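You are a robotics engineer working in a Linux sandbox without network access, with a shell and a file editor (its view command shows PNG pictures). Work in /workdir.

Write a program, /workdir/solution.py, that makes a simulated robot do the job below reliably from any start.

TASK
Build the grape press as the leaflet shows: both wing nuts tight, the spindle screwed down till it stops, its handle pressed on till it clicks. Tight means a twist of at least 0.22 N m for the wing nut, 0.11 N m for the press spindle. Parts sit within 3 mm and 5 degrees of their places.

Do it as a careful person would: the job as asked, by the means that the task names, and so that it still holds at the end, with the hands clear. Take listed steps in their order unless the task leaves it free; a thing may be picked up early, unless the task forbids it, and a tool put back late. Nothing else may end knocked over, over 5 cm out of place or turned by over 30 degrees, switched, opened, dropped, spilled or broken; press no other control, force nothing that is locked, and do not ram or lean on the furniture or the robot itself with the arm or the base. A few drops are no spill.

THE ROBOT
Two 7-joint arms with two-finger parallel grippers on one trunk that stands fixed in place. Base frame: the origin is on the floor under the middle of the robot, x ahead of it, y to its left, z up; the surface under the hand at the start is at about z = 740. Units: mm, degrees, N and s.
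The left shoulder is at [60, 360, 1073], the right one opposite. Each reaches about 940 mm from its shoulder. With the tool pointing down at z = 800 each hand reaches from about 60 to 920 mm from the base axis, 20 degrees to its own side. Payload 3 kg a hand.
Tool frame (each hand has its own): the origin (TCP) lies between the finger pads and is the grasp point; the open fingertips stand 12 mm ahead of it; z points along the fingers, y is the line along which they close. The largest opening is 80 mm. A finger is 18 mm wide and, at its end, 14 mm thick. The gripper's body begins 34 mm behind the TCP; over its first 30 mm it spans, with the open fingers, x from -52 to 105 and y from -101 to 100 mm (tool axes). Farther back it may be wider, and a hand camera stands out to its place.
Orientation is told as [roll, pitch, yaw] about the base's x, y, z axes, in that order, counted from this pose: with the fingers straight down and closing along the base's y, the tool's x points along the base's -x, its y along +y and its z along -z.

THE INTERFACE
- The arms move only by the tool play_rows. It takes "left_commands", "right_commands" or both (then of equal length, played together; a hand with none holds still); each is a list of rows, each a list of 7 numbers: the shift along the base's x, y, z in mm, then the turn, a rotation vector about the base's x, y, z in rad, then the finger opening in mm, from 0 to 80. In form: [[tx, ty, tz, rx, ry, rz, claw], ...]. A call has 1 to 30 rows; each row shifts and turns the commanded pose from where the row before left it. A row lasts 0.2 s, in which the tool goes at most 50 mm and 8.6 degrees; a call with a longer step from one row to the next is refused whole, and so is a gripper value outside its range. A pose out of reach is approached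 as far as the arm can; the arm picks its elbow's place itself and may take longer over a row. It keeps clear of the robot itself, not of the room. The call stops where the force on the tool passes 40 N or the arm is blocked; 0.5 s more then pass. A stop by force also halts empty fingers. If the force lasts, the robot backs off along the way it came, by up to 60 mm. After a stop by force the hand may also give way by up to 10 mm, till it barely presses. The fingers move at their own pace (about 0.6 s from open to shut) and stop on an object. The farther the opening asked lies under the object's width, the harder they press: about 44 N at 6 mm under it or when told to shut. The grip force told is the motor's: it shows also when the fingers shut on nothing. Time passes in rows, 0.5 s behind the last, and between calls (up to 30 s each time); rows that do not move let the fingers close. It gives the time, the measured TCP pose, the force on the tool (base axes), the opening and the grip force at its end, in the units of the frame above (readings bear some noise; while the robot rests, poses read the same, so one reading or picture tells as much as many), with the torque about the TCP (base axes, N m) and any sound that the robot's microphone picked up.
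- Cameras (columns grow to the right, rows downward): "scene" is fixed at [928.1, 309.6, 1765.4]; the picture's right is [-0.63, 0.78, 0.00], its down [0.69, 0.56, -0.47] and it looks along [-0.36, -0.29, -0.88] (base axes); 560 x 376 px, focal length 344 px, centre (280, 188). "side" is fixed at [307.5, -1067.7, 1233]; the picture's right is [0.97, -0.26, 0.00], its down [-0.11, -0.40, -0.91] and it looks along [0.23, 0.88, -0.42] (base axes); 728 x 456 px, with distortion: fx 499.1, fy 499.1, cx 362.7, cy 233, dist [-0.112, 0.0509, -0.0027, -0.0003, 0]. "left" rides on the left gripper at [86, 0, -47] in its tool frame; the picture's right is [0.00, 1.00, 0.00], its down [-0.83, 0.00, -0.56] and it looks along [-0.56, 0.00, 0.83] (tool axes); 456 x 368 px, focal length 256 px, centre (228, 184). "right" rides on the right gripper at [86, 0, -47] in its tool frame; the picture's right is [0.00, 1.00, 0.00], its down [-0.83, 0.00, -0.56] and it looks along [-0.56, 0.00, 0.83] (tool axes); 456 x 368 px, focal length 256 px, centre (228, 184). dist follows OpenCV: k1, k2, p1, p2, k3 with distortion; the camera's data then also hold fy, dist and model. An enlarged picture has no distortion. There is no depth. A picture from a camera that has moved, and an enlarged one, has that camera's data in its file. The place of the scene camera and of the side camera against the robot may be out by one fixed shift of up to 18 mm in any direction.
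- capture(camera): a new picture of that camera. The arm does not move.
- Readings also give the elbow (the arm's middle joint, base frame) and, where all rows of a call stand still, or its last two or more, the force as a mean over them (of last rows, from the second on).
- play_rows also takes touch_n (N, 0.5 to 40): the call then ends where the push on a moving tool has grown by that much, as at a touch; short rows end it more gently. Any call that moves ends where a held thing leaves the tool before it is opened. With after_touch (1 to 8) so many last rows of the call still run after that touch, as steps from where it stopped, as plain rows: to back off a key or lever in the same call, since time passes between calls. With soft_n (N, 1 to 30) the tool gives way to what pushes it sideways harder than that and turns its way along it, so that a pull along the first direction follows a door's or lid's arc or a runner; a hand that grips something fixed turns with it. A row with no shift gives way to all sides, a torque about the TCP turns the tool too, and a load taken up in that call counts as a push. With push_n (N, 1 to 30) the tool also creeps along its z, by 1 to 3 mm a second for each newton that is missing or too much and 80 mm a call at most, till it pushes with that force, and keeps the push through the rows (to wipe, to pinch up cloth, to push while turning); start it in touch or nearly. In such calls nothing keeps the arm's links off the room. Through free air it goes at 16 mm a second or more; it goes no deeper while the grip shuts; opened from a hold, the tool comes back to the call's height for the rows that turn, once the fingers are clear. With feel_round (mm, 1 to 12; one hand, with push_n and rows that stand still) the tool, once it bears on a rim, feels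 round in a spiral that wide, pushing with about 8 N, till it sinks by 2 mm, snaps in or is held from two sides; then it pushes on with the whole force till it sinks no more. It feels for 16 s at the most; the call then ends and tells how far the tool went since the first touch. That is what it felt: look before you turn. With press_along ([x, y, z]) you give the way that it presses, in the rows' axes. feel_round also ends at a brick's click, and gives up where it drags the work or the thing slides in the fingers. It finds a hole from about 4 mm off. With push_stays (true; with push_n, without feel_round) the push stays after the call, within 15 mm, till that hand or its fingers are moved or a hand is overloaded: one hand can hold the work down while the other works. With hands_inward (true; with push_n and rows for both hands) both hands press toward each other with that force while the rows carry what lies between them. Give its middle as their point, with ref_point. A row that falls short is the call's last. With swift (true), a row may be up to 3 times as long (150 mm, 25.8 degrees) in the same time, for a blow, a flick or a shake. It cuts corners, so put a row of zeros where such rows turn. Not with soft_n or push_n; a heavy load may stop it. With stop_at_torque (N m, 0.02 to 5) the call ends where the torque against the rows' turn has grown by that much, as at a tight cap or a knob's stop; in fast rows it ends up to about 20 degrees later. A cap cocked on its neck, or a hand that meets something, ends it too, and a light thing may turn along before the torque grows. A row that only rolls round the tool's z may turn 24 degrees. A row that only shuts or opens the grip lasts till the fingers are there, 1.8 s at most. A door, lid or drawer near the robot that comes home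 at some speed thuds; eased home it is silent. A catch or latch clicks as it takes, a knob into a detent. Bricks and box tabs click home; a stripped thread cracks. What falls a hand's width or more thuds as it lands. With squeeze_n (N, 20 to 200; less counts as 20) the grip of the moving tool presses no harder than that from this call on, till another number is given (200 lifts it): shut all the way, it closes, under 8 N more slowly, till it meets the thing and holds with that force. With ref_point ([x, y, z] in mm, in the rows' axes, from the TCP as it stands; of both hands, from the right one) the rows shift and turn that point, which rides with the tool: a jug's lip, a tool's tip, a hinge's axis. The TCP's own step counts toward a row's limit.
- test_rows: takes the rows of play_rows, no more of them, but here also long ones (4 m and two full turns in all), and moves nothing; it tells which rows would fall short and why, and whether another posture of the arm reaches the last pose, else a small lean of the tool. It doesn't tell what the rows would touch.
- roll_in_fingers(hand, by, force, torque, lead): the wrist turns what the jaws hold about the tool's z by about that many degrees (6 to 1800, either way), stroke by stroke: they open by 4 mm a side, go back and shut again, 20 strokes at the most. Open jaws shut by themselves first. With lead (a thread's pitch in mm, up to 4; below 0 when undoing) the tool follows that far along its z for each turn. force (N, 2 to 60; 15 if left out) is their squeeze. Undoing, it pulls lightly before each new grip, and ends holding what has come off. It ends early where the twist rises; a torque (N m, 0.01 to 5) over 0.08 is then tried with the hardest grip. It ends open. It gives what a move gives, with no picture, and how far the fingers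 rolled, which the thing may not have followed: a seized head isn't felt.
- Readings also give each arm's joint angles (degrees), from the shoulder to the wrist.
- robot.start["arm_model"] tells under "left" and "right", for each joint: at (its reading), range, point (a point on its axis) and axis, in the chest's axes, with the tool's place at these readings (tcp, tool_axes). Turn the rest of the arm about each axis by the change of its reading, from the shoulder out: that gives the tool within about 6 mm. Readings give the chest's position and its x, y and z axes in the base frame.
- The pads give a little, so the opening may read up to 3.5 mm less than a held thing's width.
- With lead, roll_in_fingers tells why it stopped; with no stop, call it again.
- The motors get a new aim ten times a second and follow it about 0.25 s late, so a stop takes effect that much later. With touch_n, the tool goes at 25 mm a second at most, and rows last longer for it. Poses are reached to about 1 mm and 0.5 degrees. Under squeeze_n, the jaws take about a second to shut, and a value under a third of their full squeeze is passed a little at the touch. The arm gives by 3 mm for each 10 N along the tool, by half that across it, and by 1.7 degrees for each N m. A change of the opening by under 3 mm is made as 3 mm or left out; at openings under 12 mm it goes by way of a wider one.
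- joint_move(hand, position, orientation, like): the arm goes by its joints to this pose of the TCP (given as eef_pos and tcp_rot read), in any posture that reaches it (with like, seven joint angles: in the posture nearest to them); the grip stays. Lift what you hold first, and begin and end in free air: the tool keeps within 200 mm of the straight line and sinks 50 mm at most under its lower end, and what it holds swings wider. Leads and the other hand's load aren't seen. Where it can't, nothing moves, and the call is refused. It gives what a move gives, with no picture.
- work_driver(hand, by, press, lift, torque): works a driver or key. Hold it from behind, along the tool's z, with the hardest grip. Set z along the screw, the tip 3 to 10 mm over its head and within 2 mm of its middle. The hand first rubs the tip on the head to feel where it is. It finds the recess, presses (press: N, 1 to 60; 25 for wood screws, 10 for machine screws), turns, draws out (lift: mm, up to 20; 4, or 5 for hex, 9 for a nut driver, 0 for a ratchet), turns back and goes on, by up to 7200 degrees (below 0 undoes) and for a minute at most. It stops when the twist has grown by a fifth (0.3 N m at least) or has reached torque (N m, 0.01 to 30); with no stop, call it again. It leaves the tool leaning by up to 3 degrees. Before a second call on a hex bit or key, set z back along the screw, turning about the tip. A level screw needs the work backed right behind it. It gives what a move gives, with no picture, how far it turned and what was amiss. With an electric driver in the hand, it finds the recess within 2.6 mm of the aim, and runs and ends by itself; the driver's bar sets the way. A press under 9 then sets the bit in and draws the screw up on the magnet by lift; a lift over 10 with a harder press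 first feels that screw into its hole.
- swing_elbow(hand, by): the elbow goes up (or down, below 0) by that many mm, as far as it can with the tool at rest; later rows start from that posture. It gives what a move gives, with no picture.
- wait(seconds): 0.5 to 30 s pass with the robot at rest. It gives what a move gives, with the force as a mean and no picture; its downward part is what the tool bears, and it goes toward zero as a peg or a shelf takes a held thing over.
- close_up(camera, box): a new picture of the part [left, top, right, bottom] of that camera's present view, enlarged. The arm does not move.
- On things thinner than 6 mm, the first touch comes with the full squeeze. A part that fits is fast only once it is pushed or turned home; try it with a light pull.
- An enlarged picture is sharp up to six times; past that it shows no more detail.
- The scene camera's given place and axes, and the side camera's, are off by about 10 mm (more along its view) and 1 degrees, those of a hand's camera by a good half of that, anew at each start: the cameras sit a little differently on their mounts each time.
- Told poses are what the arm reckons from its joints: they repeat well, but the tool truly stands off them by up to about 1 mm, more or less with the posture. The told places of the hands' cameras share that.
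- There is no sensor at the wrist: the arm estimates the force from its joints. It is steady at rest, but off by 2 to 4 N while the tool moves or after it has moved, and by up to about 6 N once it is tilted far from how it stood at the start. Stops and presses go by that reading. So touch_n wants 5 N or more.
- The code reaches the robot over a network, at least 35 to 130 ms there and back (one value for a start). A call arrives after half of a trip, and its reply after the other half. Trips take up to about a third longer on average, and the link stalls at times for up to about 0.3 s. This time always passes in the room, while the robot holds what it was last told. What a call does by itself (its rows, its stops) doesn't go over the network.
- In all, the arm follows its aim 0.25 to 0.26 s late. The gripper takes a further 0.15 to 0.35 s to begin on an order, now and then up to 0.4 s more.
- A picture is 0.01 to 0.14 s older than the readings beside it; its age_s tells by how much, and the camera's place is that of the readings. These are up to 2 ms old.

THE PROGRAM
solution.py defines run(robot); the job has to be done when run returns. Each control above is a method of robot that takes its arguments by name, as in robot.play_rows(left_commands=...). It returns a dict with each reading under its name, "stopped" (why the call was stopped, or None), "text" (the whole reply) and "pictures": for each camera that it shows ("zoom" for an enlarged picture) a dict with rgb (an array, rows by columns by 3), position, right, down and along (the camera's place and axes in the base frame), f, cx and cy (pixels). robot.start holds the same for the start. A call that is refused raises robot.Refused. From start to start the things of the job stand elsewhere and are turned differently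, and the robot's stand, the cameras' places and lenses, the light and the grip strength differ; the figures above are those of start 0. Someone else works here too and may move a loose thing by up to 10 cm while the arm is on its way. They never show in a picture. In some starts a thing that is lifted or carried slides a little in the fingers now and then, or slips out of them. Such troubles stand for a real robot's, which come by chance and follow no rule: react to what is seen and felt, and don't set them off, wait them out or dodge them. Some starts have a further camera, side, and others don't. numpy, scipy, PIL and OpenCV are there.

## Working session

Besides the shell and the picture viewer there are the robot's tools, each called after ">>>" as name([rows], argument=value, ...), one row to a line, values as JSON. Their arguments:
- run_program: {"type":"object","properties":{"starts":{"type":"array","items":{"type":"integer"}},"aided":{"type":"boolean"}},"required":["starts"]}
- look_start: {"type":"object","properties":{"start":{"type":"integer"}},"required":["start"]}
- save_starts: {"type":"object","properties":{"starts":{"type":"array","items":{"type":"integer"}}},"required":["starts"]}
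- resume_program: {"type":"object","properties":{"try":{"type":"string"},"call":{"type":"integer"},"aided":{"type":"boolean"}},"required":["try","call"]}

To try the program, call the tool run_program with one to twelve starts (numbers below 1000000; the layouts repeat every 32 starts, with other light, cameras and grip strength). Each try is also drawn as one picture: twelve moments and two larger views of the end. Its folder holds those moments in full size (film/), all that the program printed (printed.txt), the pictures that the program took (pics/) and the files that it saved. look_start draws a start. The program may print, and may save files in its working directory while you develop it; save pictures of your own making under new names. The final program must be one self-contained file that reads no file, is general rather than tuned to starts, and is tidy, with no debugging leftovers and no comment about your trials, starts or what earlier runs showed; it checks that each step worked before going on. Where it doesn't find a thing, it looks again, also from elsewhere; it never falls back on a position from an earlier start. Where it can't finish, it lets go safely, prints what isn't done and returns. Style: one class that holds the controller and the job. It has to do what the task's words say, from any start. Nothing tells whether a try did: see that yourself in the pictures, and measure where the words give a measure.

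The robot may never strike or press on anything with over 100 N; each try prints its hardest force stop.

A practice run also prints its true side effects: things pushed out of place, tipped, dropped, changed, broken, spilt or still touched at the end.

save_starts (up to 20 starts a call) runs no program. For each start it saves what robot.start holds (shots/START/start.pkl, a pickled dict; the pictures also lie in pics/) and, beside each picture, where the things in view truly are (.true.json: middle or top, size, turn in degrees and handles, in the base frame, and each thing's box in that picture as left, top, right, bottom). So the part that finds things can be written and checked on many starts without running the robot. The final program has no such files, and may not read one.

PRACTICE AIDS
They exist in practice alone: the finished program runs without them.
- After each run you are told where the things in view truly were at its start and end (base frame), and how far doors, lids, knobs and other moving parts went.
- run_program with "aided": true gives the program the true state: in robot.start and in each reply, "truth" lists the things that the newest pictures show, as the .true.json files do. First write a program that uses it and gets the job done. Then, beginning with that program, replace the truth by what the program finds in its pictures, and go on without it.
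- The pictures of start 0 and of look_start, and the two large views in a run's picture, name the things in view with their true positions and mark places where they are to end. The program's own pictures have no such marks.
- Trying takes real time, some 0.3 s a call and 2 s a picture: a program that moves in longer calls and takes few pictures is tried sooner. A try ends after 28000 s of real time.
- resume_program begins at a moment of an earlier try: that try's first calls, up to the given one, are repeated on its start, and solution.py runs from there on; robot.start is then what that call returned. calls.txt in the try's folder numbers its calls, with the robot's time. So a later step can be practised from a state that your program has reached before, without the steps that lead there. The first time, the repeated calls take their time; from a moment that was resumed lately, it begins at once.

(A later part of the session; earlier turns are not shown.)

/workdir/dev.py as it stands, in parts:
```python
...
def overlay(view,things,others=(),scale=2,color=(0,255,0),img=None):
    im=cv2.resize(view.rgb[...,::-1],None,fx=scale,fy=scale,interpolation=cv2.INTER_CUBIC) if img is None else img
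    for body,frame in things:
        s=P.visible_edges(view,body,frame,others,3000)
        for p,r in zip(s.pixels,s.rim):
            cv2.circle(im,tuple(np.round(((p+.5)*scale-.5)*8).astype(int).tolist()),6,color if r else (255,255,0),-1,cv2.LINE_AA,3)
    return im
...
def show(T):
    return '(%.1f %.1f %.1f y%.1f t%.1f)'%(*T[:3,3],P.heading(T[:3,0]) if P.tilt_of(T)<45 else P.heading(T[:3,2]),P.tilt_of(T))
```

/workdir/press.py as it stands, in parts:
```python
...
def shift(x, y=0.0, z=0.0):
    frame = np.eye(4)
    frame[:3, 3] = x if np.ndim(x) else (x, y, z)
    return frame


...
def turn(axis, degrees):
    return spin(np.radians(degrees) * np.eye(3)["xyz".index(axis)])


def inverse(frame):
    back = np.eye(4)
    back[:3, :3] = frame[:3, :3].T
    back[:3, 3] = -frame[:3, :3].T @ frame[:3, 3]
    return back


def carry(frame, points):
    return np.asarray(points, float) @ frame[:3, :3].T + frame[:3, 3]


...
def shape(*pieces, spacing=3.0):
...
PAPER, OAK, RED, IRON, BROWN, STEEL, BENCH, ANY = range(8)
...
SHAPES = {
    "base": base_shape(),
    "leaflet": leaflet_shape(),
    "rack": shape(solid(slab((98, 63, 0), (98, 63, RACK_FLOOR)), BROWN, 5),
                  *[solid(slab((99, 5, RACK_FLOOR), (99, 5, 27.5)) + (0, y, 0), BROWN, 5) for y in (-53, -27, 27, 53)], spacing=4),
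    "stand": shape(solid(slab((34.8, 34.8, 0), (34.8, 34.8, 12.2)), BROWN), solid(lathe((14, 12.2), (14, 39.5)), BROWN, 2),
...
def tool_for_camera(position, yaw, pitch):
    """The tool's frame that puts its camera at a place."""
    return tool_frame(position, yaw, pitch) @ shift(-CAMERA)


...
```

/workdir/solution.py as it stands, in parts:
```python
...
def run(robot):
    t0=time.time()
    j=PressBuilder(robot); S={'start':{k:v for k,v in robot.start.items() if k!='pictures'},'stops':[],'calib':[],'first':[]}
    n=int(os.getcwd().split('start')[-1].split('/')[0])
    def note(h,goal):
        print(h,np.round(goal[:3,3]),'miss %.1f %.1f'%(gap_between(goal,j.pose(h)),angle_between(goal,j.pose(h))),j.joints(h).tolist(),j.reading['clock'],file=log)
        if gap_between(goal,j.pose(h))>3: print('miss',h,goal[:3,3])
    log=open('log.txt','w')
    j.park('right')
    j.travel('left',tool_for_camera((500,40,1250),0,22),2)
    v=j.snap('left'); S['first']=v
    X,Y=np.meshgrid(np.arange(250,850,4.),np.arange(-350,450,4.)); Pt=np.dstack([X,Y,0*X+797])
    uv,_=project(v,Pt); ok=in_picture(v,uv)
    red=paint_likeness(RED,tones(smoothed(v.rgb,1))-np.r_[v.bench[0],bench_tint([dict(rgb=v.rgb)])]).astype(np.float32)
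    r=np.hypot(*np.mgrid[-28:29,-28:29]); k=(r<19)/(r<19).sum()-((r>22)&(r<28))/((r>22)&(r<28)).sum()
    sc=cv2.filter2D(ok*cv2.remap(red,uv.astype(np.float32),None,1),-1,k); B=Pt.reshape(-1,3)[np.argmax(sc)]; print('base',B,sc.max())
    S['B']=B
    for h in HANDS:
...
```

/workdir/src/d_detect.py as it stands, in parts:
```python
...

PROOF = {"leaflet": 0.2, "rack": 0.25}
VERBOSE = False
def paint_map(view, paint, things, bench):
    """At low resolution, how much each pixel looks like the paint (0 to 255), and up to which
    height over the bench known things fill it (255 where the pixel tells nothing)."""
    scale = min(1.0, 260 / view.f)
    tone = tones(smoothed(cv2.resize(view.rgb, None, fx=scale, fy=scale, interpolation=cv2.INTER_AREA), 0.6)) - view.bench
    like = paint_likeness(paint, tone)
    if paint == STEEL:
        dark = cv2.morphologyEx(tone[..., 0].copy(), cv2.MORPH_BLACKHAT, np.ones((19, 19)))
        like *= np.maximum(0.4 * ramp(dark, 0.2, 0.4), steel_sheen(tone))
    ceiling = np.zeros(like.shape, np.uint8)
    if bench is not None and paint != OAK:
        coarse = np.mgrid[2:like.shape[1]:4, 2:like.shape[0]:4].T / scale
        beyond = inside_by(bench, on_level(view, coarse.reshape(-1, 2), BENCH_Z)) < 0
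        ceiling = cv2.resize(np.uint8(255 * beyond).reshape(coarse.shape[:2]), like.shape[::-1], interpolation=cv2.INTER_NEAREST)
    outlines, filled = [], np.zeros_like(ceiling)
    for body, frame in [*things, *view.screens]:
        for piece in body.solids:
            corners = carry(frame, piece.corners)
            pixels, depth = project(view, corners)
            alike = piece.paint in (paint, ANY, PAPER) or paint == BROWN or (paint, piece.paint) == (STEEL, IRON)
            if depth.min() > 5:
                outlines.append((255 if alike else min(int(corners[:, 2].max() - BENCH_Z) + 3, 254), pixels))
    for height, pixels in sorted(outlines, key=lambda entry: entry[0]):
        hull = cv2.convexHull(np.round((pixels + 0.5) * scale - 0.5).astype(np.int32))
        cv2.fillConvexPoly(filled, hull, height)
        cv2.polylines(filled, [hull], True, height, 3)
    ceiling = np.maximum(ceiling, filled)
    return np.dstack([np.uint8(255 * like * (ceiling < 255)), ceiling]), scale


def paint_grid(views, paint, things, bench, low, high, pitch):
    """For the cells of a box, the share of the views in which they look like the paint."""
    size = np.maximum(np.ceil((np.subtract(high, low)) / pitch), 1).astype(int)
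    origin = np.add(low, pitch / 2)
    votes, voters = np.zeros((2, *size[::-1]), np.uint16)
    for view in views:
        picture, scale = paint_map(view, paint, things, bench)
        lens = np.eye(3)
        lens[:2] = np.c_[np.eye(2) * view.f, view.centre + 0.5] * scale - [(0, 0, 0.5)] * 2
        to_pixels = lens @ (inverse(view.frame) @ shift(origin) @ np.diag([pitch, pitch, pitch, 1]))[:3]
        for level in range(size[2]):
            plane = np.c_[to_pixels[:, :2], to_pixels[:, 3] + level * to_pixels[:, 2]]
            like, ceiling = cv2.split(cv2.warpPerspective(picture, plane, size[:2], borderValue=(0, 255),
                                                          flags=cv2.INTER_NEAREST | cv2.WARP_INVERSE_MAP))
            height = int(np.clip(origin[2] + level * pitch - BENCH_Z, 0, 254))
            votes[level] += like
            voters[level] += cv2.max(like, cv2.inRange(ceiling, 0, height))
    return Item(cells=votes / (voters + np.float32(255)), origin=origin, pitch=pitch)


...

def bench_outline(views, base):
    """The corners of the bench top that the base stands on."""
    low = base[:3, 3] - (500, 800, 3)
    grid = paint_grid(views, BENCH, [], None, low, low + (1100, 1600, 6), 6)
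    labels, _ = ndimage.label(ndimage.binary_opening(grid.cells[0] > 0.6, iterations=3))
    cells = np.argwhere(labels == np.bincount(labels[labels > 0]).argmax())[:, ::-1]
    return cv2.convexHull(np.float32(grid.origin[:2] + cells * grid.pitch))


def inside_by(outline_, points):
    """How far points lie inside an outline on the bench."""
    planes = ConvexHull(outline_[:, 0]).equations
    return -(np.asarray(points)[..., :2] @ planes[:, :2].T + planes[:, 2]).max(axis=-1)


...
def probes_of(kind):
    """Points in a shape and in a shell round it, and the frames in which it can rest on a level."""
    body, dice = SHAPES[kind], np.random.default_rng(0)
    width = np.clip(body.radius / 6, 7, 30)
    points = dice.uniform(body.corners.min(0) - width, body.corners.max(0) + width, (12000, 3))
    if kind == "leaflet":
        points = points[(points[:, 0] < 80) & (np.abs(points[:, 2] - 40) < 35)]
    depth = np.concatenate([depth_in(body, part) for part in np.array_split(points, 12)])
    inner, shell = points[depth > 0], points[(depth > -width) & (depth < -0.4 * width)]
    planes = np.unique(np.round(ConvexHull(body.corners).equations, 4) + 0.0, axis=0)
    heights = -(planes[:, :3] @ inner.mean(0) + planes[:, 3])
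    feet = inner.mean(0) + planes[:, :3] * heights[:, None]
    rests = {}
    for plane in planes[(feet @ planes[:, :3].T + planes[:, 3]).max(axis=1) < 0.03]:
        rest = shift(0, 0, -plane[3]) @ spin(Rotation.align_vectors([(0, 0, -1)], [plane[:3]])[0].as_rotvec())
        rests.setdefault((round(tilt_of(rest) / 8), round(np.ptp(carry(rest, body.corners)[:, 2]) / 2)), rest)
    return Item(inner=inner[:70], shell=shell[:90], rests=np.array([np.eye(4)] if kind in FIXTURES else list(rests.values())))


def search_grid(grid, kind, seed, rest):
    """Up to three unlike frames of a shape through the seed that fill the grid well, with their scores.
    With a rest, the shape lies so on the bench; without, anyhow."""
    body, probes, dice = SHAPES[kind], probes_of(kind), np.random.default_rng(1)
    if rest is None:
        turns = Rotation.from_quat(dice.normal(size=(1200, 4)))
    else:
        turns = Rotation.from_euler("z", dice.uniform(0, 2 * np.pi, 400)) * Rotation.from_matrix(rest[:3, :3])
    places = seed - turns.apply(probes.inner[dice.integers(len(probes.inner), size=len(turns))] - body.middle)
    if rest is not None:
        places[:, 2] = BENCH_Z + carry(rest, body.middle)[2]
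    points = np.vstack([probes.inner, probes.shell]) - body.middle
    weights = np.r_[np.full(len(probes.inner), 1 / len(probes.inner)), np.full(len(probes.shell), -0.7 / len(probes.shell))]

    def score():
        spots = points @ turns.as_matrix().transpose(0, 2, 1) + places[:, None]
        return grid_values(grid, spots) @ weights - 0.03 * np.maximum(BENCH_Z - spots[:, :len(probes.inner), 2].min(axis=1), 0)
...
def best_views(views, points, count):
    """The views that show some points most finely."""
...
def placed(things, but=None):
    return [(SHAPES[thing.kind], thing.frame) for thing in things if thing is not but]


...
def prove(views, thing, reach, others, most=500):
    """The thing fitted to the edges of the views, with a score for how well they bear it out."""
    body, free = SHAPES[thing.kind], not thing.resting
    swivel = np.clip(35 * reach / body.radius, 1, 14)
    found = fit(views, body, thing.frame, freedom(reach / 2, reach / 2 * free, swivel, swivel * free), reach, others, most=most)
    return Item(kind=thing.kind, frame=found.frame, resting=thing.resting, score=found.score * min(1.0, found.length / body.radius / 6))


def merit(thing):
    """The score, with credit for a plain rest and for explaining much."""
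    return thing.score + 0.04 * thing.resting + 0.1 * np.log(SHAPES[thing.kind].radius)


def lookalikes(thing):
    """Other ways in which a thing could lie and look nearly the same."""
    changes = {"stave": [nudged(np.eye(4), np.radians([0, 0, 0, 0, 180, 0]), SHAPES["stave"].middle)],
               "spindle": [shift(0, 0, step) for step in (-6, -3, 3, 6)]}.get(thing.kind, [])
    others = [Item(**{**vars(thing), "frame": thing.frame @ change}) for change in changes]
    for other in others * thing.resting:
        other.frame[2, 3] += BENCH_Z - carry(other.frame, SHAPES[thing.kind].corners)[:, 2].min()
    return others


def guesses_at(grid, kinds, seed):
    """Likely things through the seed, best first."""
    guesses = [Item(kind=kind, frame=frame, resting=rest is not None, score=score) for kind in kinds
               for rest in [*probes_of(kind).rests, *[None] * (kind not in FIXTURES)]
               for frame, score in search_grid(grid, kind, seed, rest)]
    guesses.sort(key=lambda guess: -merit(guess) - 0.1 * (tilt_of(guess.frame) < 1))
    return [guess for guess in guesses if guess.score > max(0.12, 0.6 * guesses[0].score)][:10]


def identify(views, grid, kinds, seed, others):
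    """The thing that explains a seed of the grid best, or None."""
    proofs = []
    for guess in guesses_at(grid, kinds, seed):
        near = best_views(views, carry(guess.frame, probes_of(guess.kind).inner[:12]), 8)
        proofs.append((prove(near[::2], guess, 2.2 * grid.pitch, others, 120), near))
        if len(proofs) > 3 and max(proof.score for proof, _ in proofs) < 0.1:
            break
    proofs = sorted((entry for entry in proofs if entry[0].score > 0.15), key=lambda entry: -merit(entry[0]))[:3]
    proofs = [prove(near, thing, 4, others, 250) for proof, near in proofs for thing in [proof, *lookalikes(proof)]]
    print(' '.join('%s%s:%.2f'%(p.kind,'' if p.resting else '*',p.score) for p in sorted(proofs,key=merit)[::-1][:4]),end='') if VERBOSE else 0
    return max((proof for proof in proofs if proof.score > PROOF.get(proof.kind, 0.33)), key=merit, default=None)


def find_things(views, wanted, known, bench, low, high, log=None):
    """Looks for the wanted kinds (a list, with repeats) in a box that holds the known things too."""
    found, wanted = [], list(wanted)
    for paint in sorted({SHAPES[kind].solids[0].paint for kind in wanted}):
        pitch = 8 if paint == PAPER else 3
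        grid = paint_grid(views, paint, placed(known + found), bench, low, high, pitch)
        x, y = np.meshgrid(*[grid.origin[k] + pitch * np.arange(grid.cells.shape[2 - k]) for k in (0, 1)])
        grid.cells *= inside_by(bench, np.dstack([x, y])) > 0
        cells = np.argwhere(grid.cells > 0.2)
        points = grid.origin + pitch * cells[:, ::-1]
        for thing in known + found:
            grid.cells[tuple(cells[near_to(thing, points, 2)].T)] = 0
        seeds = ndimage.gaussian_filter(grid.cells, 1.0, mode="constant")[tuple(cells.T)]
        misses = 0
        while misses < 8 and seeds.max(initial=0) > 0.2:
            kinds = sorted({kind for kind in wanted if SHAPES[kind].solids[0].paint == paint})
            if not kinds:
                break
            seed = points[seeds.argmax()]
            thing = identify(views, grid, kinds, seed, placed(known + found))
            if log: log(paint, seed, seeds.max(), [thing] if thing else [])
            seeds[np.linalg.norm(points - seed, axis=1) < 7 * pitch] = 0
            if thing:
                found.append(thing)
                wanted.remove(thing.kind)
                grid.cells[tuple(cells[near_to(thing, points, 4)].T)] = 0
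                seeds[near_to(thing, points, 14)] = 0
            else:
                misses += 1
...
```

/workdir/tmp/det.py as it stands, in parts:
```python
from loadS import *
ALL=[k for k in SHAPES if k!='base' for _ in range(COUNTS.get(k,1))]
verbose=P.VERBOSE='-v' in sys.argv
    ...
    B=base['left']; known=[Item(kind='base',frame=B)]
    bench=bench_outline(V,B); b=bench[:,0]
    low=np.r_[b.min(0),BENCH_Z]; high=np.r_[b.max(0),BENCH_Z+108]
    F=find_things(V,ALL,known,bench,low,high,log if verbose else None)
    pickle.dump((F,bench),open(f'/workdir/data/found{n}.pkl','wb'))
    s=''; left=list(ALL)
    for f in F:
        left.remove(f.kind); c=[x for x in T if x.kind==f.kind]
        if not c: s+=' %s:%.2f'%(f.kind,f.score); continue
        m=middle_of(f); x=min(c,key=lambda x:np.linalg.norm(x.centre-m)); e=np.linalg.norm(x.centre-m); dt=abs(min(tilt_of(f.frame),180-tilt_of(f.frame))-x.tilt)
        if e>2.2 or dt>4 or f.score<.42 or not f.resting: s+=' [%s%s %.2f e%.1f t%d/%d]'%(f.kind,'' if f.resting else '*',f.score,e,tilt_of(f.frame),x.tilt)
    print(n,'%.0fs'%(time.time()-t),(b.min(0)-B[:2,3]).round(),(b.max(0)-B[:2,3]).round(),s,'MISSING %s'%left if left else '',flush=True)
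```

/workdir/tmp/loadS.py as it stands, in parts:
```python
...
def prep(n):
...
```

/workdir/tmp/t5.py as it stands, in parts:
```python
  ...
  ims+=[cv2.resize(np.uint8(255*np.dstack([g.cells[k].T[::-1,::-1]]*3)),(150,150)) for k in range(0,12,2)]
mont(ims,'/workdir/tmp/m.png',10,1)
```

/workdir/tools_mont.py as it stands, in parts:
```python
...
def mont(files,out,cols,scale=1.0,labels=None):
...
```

```bash
cd /workdir; python - <<'E'
s=open('src/d_detect.py').read()
s=s.replace('PROOF = {"leaflet": 0.2, "rack": 0.25}','''# The least score that proves a thing of each kind.
PROOF = {"leaflet": 0.15, "rack": 0.28, "stand": 0.33, "stave": 0.42, "ram": 0.38, "hoop": 0.38, "sleeve": 0.28,
         "beam": 0.33, "nut": 0.42, "spindle": 0.28, "handle": 0.38}''').replace("PROOF.get(proof.kind, 0.33)","PROOF[proof.kind]")
s=s.replace("0.04 * thing.resting","0.08 * thing.resting")
s=s.replace('''"spindle": [shift(0, 0, step) for step in (-6, -3, 3, 6)]}''','''"beam": [shift(step) for step in (-14, -7, 7, 14)],
               "spindle": [shift(0, 0, step) for step in (-6, -3, 3, 6)]}''')
s=s.replace("def search_grid(grid, kind, seed, rest):","def search_grid(grid, kind, seeds, rest):").replace("through the seed that fill","through some seeds that fill")
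s=s.replace("dice.uniform(0, 2 * np.pi, 400))","dice.uniform(0, 2 * np.pi, 4000 if kind in FIXTURES else 400))")
s=s.replace("places = seed - turns.apply(probes.inner[dice.integers(len(probes.inner), size=len(turns))] - body.middle)","places = dice.choice(seeds, len(turns)) - turns.apply(dice.choice(probes.inner, len(turns)) - body.middle)")
s=s.replace("def guesses_at(grid, kinds, seed):","def guesses_at(grid, kinds, seeds):").replace("search_grid(grid, kind, seed, rest)]","search_grid(grid, kind, seeds, rest)]").replace("through the seed, best","through the seeds, best")
s=s.replace("def identify(views, grid, kinds, seed, others):","def identify(views, grid, kinds, seeds, others):").replace("guesses_at(grid, kinds, seed):\n        near","guesses_at(grid, kinds, seeds):\n        near").replace("explains a seed of","explains some seeds of")
s=s.replace("max(0.12, 0.6 * guesses[0].score)","max(0.2, 0.6 * guesses[0].score)")
s=s.replace("""        seeds = ndimage.gaussian_filter(grid.cells, 1.0, mode="constant")[tuple(cells.T)]
""","""        seeds = (ndimage.uniform_filter(grid.cells, 3) - ndimage.uniform_filter(grid.cells, 15) * 0.9)[tuple(cells.T)]
""")
s=s.replace("""            thing = identify(views, grid, kinds, seed, placed(known + found))
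""","""            around = np.linalg.norm(points - seed, axis=1) < (400 if paint == PAPER else 1.5 * pitch)
            thing = identify(views, grid, kinds, points[around & (seeds > 0.5 * seeds.max())], placed(known + found))
""")
s=s.replace("while misses < 8 and","while misses < 12 and")
open('src/d_detect.py','w').write(s)
s=open('tmp/det.py').read()
s=s.replace("s+=' %s:%.2f'%(f.kind,f.score); continue","s+=' %s:%.2f'%(f.kind[:2],f.score)+(show(inverse(B)@f.frame) if f.kind=='leaflet' else ''); continue")
s=s.replace("if e>2.2 or dt>4 or f.score<.42 or not f.resting:","if e>2.5 or dt>4 or f.score<PROOF[f.kind]+.06:").replace("(b.min(0)-B[:2,3]).round(),(b.max(0)-B[:2,3]).round(),","")
open('tmp/det.py','w').write(s)
E
cd tmp; python -c "import loadS"; (OMP_NUM_THREADS=1 python det.py 0 1 2 3 4 5 > o1.txt 2>&1 & OMP_NUM_THREADS=1 python det.py 6 7 8 9 10 11 >o2.txt 2>&1; wait); cat o1.txt o2.txt | grep -v ' left \| right '
```

```text
0 33s  ha:0.65 st:0.48 ra:0.43 [spindle* 0.32 e1.6 t102/104] MISSING ['leaflet']
1 29s  ha:0.66 st:0.43 ra:0.42 MISSING ['leaflet']
2 34s  [stave 0.45 e15.8 t90/90] ha:0.64 st:0.46 ra:0.47 MISSING ['leaflet']
3 41s  [stave 0.45 e11.6 t180/0] ha:0.65 st:0.46 ra:0.41 MISSING ['leaflet', 'ram', 'nut', 'nut']
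4 31s  ha:0.64 st:0.49 MISSING ['leaflet', 'rack']
5 36s  ha:0.66 st:0.54 ra:0.45 MISSING ['leaflet']
6 31s  le:0.34(184.9 254.8 -0.9 y-7.7 t0.0) ha:0.75 st:0.60 ra:0.45 [spindle* 0.49 e1.8 t100/100] MISSING ['nut']
7 29s  le:0.37(220.8 228.1 -0.8 y-2.1 t0.0) ha:0.63 st:0.56 ra:0.45 
8 32s  le:0.32(222.5 296.2 -0.5 y9.0 t0.0) ha:0.70 st:0.53 ra:0.40 MISSING ['nut']
9 31s  ha:0.67 st:0.51 ra:0.45 MISSING ['leaflet', 'ram']
10 32s  le:0.25(225.3 324.5 -0.0 y-0.1 t0.0) [stave 0.45 e11.5 t179/0] ha:0.61 st:0.42 ra:0.39 [nut 0.45 e1.5 t0/0] 
11 37s  le:0.32(200.8 243.9 -1.4 y-1.9 t0.0) ha:0.68 st:0.54 ra:0.38 [spindle 0.33 e0.8 t83/84] MISSING ['nut']
```

```bash
cd /workdir/tmp; (OMP_NUM_THREADS=1 python det.py -v 3 > o1.txt 2>&1 & OMP_NUM_THREADS=1 python det.py -v 6 >o2.txt 2>&1; wait); grep '  [01] \[' o1.txt | cut -c1-130; grep '  [5] \[' o2.txt | cut -c1-130
```

```text
   0 [907. 101. 768.] 0.56 
   0 [ 747. -339.  776.] 0.54 
   0 [491. 333. 824.] 0.54 
   0 [1059.  461.  744.] 0.53 
   0 [939. 485. 744.] 0.51 
   0 [1107.   21.  744.] 0.49 
   0 [1043.  517.  744.] 0.48 
   0 [955. 477. 800.] 0.48 
   0 [1075.  301.  744.] 0.47 
   0 [1075.   85.  744.] 0.47 
   0 [907. 221. 776.] 0.46 
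   0 [1075.  357.  744.] 0.44 
   1 [914. 130. 774.] 0.69 
   1 [923. 298. 766.] 0.67 
   1 [920. 196. 772.] 0.66 
   1 [932. 130. 802.] 0.66 
   1 [935. 196. 798.] 0.62 
   1 [935. 340. 778.] 0.61 
stave:0.65 stave:0.64 stave*:0.68 stave:0.34   1 [803. 247. 822.] 0.59 stave:0.65
stave:0.65 stave*:0.67 stave*:0.66 stave:0.34   1 [716. 412. 750.] 0.59 stave:0.65
stave:0.68 stave:0.68 stave*:0.68 stave:0.38   1 [560. 127. 748.] 0.58 stave:0.68
stave:0.67 stave:0.66 stave*:0.67 stave:0.37   1 [704. 238. 822.] 0.58 stave:0.67
   1 [923. 163. 778.] 0.55 
stave:0.61 stave:0.58 stave*:0.62 stave:0.35   1 [497. 136. 744.] 0.54 stave:0.61
   1 [929. 163. 798.] 0.53 
stave:0.63 stave*:0.63 stave*:0.63 stave:0.33   1 [632. 499. 822.] 0.52 stave:0.63
beam:0.66 beam:0.63 beam:0.63 beam:0.51   1 [533. -47. 742.] 0.52 beam:0.66
stave:0.45 stave:0.45 stave*:0.51 stave:0.36   1 [617. 259. 754.] 0.50 stave:0.45
ram*:0.17 ram*:0.17 stave*:0.17 stave*:0.16   1 [1010.  634.  756.] 0.48 
   1 [ 710. -335.  756.] 0.47 
stave*:0.65 stave*:0.65 stave:0.44 stave:0.37   1 [605. 430. 834.] 0.47 stave*:0.65
ram*:0.26 ram*:0.17   1 [989. 634. 762.] 0.46 
   1 [944. 307. 798.] 0.45 
spindle*:0.49 spindle*:0.49 spindle*:0.49 spindle*:0.49   5 [ 555. -225.  762.] 0.70 spindle*:0.49
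nut:0.18 nut:0.17 nut:0.15   5 [381. 117. 750.] 0.59 
nut:0.19 nut:0.19 nut:0.18   5 [ 402. -117.  750.] 0.58 
nut:0.21 nut:0.21 nut:0.19   5 [ 453. -117.  750.] 0.56 
nut:0.19 nut:0.16 nut:0.16   5 [429. 339. 760.] 0.55 
nut:0.21 nut:0.19 nut:0.18   5 [ 474. -117.  750.] 0.54 
nut:0.24 nut:0.21 nut:0.19   5 [369.  27. 768.] 0.54 
nut:0.19 nut:0.16 nut:0.13   5 [447. 117. 744.] 0.54 
nut:0.20 nut:0.19 nut:0.16   5 [ 423. -117.  750.] 0.53 
nut:0.64 nut:0.40 nut:0.33   5 [ 414. -210.  750.] 0.53 nut:0.64
   5 [471.  63. 750.] 0.52 
nut:0.14   5 [501.  30. 768.] 0.52 
nut:0.17 nut:0.14 nut:0.14   5 [414. 117. 750.] 0.52 
   5 [513.   6. 772.] 0.52 
```

```bash
cd /workdir; python - <<'E'
s=open('src/d_detect.py').read()
s=s.replace("""    return np.dstack([np.uint8(255 * like * (ceiling < 255)), ceiling]), scale
""","""    like = np.uint8(255 * like * (ceiling < 255))
    return np.dstack([like, ceiling, np.maximum(like, np.where(ceiling < 255, np.uint8(70), np.uint8(15)))]), scale
""")
s=s.replace("""    \"\"\"At low resolution, how much each pixel looks like the paint (0 to 255), and up to which
    height over the bench known things fill it (255 where the pixel tells nothing).\"\"\"""","""    \"\"\"At low resolution: how much each pixel looks like the paint (0 to 255), up to which height over the
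    bench known things fill it (255 where it tells nothing), and the weight of its vote under that height.\"\"\"""")
s=s.replace("like, ceiling = cv2.split(cv2.warpPerspective(picture, plane, size[:2], borderValue=(0, 255),\n                                                          flags","like, ceiling, weight = cv2.split(cv2.warpPerspective(picture, plane, size[:2], borderValue=(0, 255, 0),\n                                                                  flags")
s=s.replace("cv2.max(like, cv2.inRange","cv2.max(weight, cv2.inRange")
s=s.replace("ndimage.uniform_filter(grid.cells, 15) * 0.9)","0.25 * ndimage.uniform_filter(grid.cells, 15))")
s=s.replace("0.08 * thing.resting","0.06 * thing.resting").replace("max(0.2, 0.6 * guesses[0].score)","max(0.15, 0.6 * guesses[0].score)")
s=s.replace("""        other.frame[2, 3] += BENCH_Z - carry(other.frame, SHAPES[thing.kind].corners)[:, 2].min()
    return others
""","""        other.frame[2, 3] += BENCH_Z - carry(other.frame, SHAPES[thing.kind].corners)[:, 2].min()
    raised = [Item(kind=thing.kind, frame=shift(0, 0, RACK_FLOOR) @ other.frame, resting=False) for other in [thing, *others]]
    return others + raised * (thing.resting and thing.kind == "stave")
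""")
open('src/d_detect.py','w').write(s)
E
cd tmp; python -c "import loadS"; (OMP_NUM_THREADS=1 python det.py 0 1 2 3 4 5 > o1.txt 2>&1 & OMP_NUM_THREADS=1 python det.py 6 7 8 9 10 11 >o2.txt 2>&1; wait); cat o1.txt o2.txt | grep -v ' left \| right '
```

```text
0 35s  ha:0.65 st:0.48 ra:0.42 [spindle* 0.32 e1.6 t102/104] MISSING ['leaflet', 'nut']
1 32s  ha:0.66 st:0.43 ra:0.44 MISSING ['leaflet']
2 34s  ha:0.64 st:0.46 ra:0.47 MISSING ['leaflet', 'nut', 'nut']
3 35s  ha:0.65 st:0.46 MISSING ['leaflet', 'rack', 'nut', 'nut']
4 33s  ha:0.64 st:0.49 ra:0.43 MISSING ['leaflet', 'nut', 'nut']
5 32s  ha:0.66 st:0.54 ra:0.45 MISSING ['leaflet', 'nut', 'nut']
6 27s  le:0.22(186.8 245.4 -0.9 y-7.5 t0.0) ha:0.75 st:0.60 ra:0.45 [spindle* 0.49 e1.8 t100/100] 
7 23s  le:0.35(225.0 218.4 -0.8 y-0.8 t0.0) ha:0.63 st:0.57 ra:0.45 
8 33s  ha:0.70 st:0.53 ra:0.41 MISSING ['leaflet', 'nut', 'nut']
9 35s  ha:0.67 st:0.51 ra:0.45 MISSING ['leaflet', 'nut', 'nut']
10 24s  le:0.32(229.5 207.0 -0.0 y1.2 t0.0) ha:0.61 st:0.43 ra:0.39 [nut 0.45 e1.5 t0/0] 
11 34s  ha:0.68 st:0.53 ra:0.38 [spindle 0.33 e0.7 t83/84] MISSING ['leaflet', 'nut', 'nut']
```

```bash
cd /workdir; sed -i 's/if bench is not None and paint != OAK:/if paint not in (OAK, PAPER, BENCH):/' src/d_detect.py; cat > tmp/t4.py <<'E'
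from loadS import *
ims=[]
for n in (0,2,3,9,10,11):
  V,base=prep(n);B=base['left']; known=[Item(kind='base',frame=B)]
  low=B[:3,3]+(100,-150,0); high=low+(400,800,108)
  g=paint_grid(V,PAPER,placed(known),None,low,high,8)
  cells=np.argwhere(g.cells>.5); pts=g.origin+8*cells[:,::-1]
  G=guesses_at(g,['leaflet'],pts); s=''
  for gs in G:
    near=best_views(V,carry(gs.frame,probes_of('leaflet').inner[:12]),8)
    p=prove(near,gs,18,[]); s+=' %s %.2f > %s %.2f;'%(show(inverse(B)@gs.frame),gs.score,show(inverse(B)@p.frame),p.score)
  print(n,s.replace(' t0.0','')[:230])
  p=prove(near,G[0],18,[])
  ims+=[cv2.resize(np.uint8(255*np.dstack([g.cells[k].T[::-1,::-1]]*3)),(300,150)) for k in (1,5,10)]
  ims+=[cv2.resize(overlay(v,[(SHAPES['leaflet'],p.frame)],scale=1),(200,161),interpolation=cv2.INTER_AREA) for v in near[:2]]
mont(ims,'/workdir/tmp/m.png',5,1)
print(len(probes_of('leaflet').inner),len(probes_of('leaflet').shell))
E
cd tmp; OMP_NUM_THREADS=1 python t4.py
```

```text
0  (198.8 276.6 -0.8 y6.9) 0.47 > (213.4 280.6 -0.8 y5.2) 0.34; (519.6 156.6 -0.8 y-178.3) 0.47 > (515.1 160.5 -0.8 y-178.9) 0.00; (521.2 127.6 -0.8 y-178.7) 0.47 > (510.7 137.6 -0.8 y179.6) 0.00;
2  (203.7 111.7 -0.4 y11.0) 0.46 > (227.4 137.7 -0.4 y2.2) 0.34; (201.3 246.6 -0.4 y-12.6) 0.45 > (215.2 256.0 -0.4 y-13.0) 0.05; (191.8 220.8 -0.4 y8.8) 0.43 > (222.8 232.1 -0.4 y1.3) 0.25;
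3  (514.5 98.6 -0.3 y-179.6) 0.49 > (515.1 98.5 -0.3 y-179.5) 0.00; (206.6 333.6 -0.3 y-17.5) 0.48 > (222.5 335.1 -0.3 y-17.6) 0.06; (512.0 151.4 -0.3 y-177.7) 0.48 > (508.5 160.7 -0.3 y-177.3) 0.00;
9  (454.5 92.9 -0.0 y131.4) 0.44 > (459.7 98.6 -0.0 y132.4) 0.06; (217.0 315.8 -0.0 y-12.5) 0.43 > (224.2 313.2 -0.0 y-10.6) 0.05; (219.2 173.5 -0.0 y13.8) 0.43 > (241.9 203.0 -0.0 y4.5) 0.27;
10  (202.2 316.1 -0.0 y-14.3) 0.46 > (214.6 319.1 -0.0 y-14.5) 0.03; (199.9 177.2 -0.0 y10.2) 0.46 > (223.2 202.0 -0.0 y3.6) 0.13; (197.8 301.1 -0.0 y-13.1) 0.46 > (209.2 295.1 -0.0 y-14.2) 0.05;
11  (509.9 316.9 -1.4 y-177.8) 0.48 > (510.9 316.6 -1.4 y-177.6) 0.00; (511.6 152.7 -1.4 y-178.1) 0.47 > (516.1 158.1 -1.4 y-171.8) 0.02; (181.5 335.8 -1.4 y-15.9) 0.47 > (196.1 335.6 -1.4 y-14.7) 0.04;
70 90
```

View /workdir/tmp/m.png

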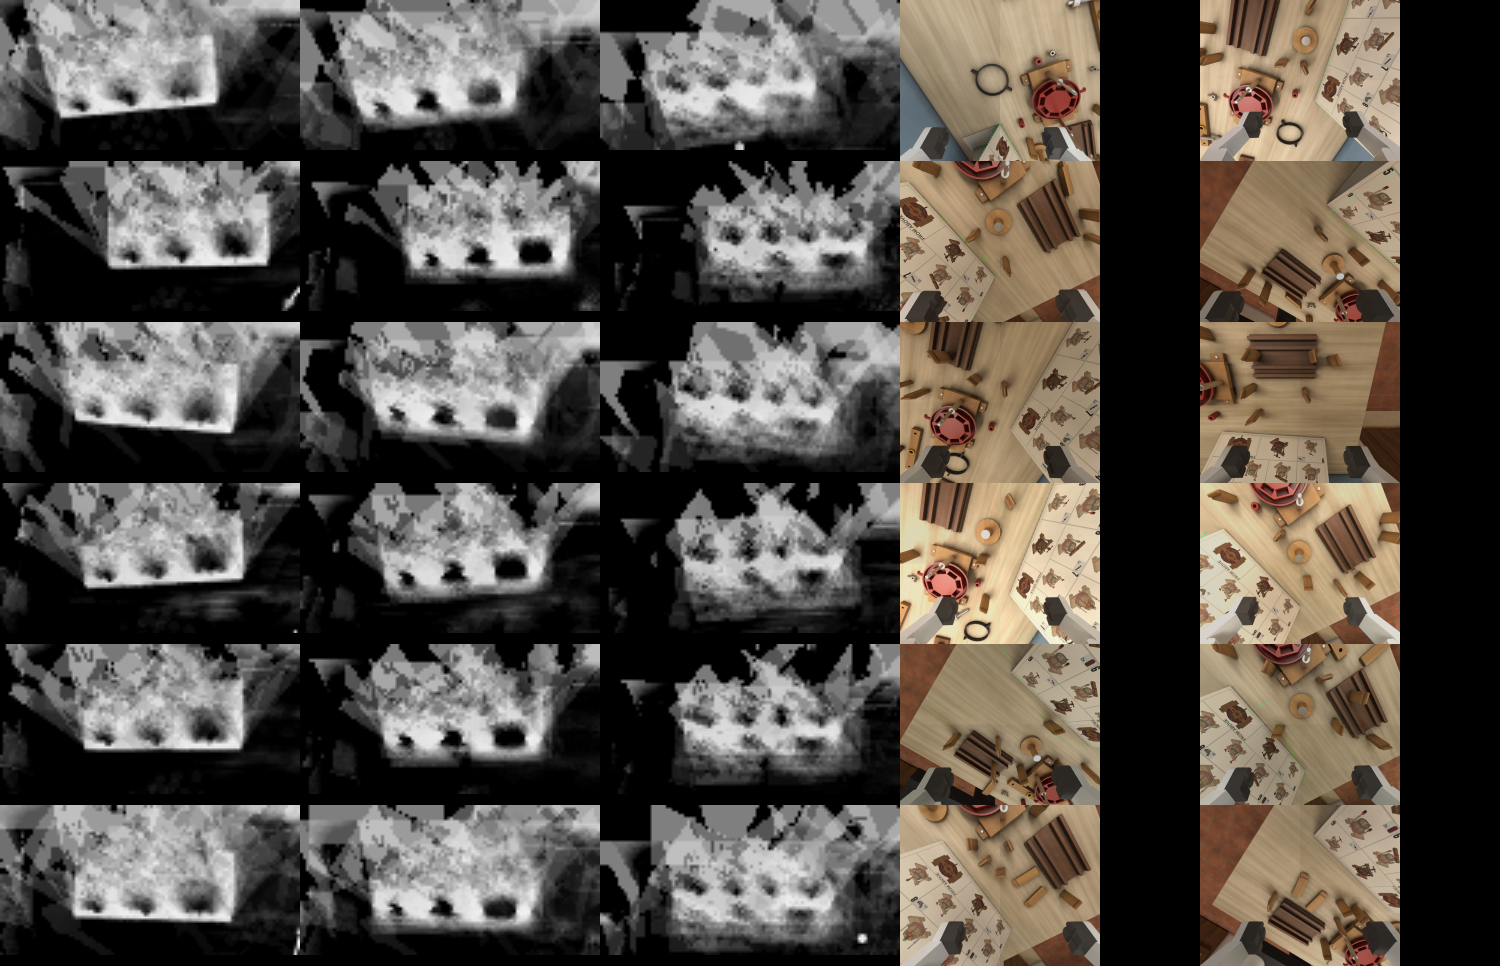

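```bash
cd /workdir; python - <<'E'
s=open('src/d_detect.py').read()
s=s.replace('''def inside_by(''','''def find_leaflet(views, base):
    """The leaflet as a list of one or none, from the front of its paper-coloured footprint."""
    low = base[:3, 3] - (0, 800, 0)
    grid = paint_grid(views, PAPER, [(SHAPES["base"], base)], None, low, low + (560, 1600, 4), 4)
    y, x = np.mgrid[-60:61, -60:61] * 4.0
    best, found = 0.35, []
    for yaw in range(-40, 41):
        local = carry(turn("z", -yaw), np.dstack([x, y, 0 * x]))
        inside = np.minimum(local[..., 0], 210 - np.abs(local[..., 1]))
        kernel = np.sign(inside) * (np.abs(inside) < 18) * (local[..., 0] < 70)
        scores = cv2.filter2D(grid.cells[0], -1, kernel / (kernel > 0).sum(), borderType=cv2.BORDER_REPLICATE)
        _, score, _, cell = cv2.minMaxLoc(scores)
        if score > best:
            frame = shift(*(grid.origin[:2] + 4 * np.array(cell)), BENCH_Z) @ turn("z", yaw)
            best, found = score, [Item(kind="leaflet", frame=frame, resting=True, score=score)]
    return found


def inside_by(''')
s=s.replace('''    if kind == "leaflet":
        points = points[(points[:, 0] < 80) & (np.abs(points[:, 2] - 40) < 35)]
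''','').replace('"leaflet": 0.15, ','')
s=s.replace("        pitch = 8 if paint == PAPER else 3\n","").replace("    found, wanted = [], list(wanted)\n","    found, wanted, pitch = [], list(wanted), 3\n")
s=s.replace("(400 if paint == PAPER else 1.5 * pitch)","1.5 * pitch").replace("4000 if kind in FIXTURES else 400","1200 if kind in FIXTURES else 400")
open('src/d_detect.py','w').write(s)
s=open('tmp/det.py').read()
s=s.replace("if k!='base'","if k not in('base','leaflet')").replace("    F=find_things(V,ALL,known,","    L=find_leaflet(V,B); known+=L\n    F=find_things(V,ALL,known,").replace("s=''; left","s=''.join('%s %.2f'%(show(inverse(B)@l.frame),l.score) for l in L); left").replace("pickle.dump((F,bench)","pickle.dump((known+F,bench)")
open('tmp/det.py','w').write(s)
E
cd tmp; python -c "import loadS"; (OMP_NUM_THREADS=1 python det.py 0 1 2 3 4 5 > o1.txt 2>&1 & OMP_NUM_THREADS=1 python det.py 6 7 8 9 10 11 >o2.txt 2>&1; wait); cat o1.txt o2.txt | grep -v ' left \| right '
```

```text
0 20s (213.7 282.3 -0.8 y5.1 t0.0) 0.62 ha:0.65 st:0.48 ra:0.42 [spindle* 0.32 e1.6 t102/104] 
1 21s (226.1 285.9 0.0 y-0.0 t0.0) 0.71 ha:0.66 st:0.43 ra:0.44 
2 24s (226.0 145.9 -0.4 y-0.0 t0.0) 0.65 ha:0.64 st:0.46 ra:0.47 
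3 24s (226.0 238.0 -0.3 y-4.0 t0.0) 0.66 ha:0.65 st:0.46 ra:0.41 
4 23s (233.9 214.1 -0.5 y-3.0 t0.0) 0.70 ha:0.64 st:0.49 ra:0.43 
5 24s (241.6 274.4 -0.3 y-1.9 t0.0) 0.67 ha:0.66 st:0.54 ra:0.45 
6 22s (185.8 254.1 -0.9 y-8.0 t0.0) 0.64 ha:0.75 st:0.60 ra:0.45 [spindle* 0.49 e1.8 t100/100] 
7 20s (221.9 226.1 -0.8 y-2.0 t0.0) 0.67 ha:0.63 st:0.56 ra:0.45 
8 28s (222.2 301.9 -0.5 y9.0 t0.0) 0.60 ha:0.70 st:0.53 ra:0.41 MISSING ['nut', 'nut']
9 25s (238.0 210.0 -0.0 y3.0 t0.0) 0.68 ha:0.67 st:0.51 ra:0.45 
10 24s (222.4 213.6 -0.0 y-0.1 t0.0) 0.71 ha:0.61 st:0.43 ra:0.39 [nut 0.45 e1.5 t0/0] 
11 24s (198.5 241.6 -1.4 y-2.1 t0.0) 0.65 ha:0.68 st:0.54 ra:0.38 [spindle 0.33 e0.7 t83/84] 
```

```bash
cd /workdir; python - <<'E'
s=open('src/d_detect.py').read()
i=s.index('def bench_outline'); j=s.index('def find_leaflet')
s=s[:i]+'''def bench_top(views, base):
    """The lowest and the highest corner (x, y) of the bench top that the base stands on."""
    low = base[:3, 3] - (500, 800, 3)
    grid = paint_grid(views, BENCH, [], None, low, low + (1100, 1600, 6), 6)
    gain, spans = grid.cells[0].T - 0.5, [slice(None), slice(None)]
    for axis in (0, 1, 0, 1):
        total = np.cumsum(gain[:, spans[1]].sum(axis=1) if axis == 0 else gain[spans[0]].sum(axis=0))
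        middle = int((base[axis, 3] - low[axis]) / grid.pitch)
        spans[axis] = slice(total[:middle].argmin() + 1, middle + total[middle:].argmax() + 1)
    return low[:2] + grid.pitch * np.array([[span.start for span in spans], [span.stop for span in spans]])


'''+s[j:]
i=s.index('def inside_by'); j=s.index('@cache')
s=s[:i]+'''def inside_by(bench, points):
    """How far points lie inside the bench top's edges."""
    inside = np.minimum(points[..., :2] - bench[0], bench[1] - points[..., :2])
    return np.minimum(inside[..., 0], inside[..., 1])


'''+s[j:]
s=s.replace("""        x, y = np.meshgrid(*[grid.origin[k] + pitch * np.arange(grid.cells.shape[2 - k]) for k in (0, 1)])
        grid.cells *= inside_by(bench, np.dstack([x, y])) > 0
""","")
open('src/d_detect.py','w').write(s)
s=open('tmp/det.py').read()
s=s.replace("bench=bench_outline(V,B); b=bench[:,0]","bench=b=bench_top(V,B)").replace("print(n,'%.0fs'%(time.time()-t),","print(n,'%.0fs'%(time.time()-t),(b-B[:2,3]).round().ravel(),").replace("'%s %.2f'%(show(inverse(B)@l.frame),l.score)","'le:%.2f'%l.score")
open('tmp/det.py','w').write(s)
s=open('solution.py').read()
s=s.replace("tool_for_camera((500,40,1250),0,22)","tool_for_camera((530,30,1290),0,32)")
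open('solution.py','w').write(s)
E
cd tmp; python -c "import loadS"; (OMP_NUM_THREADS=1 python det.py 0 8 > o1.txt 2>&1 & OMP_NUM_THREADS=1 python det.py 6 7 >o2.txt 2>&1; wait); cat o1.txt o2.txt | grep -v ' left \| right '
```

```text
0 23s [-236. -596.  454.  598.] le:0.62 ha:0.65 st:0.48 ra:0.42 [spindle* 0.32 e1.6 t102/104] 
8 23s [-236. -596.  454.  598.] le:0.60 ha:0.70 st:0.53 ra:0.41 
6 24s [-236. -596.  448.  598.] le:0.64 ha:0.74 st:0.60 ra:0.45 [spindle* 0.49 e1.8 t101/100] 
7 23s [-236. -596.  454.  598.] le:0.67 ha:0.63 st:0.57 ra:0.45 
```

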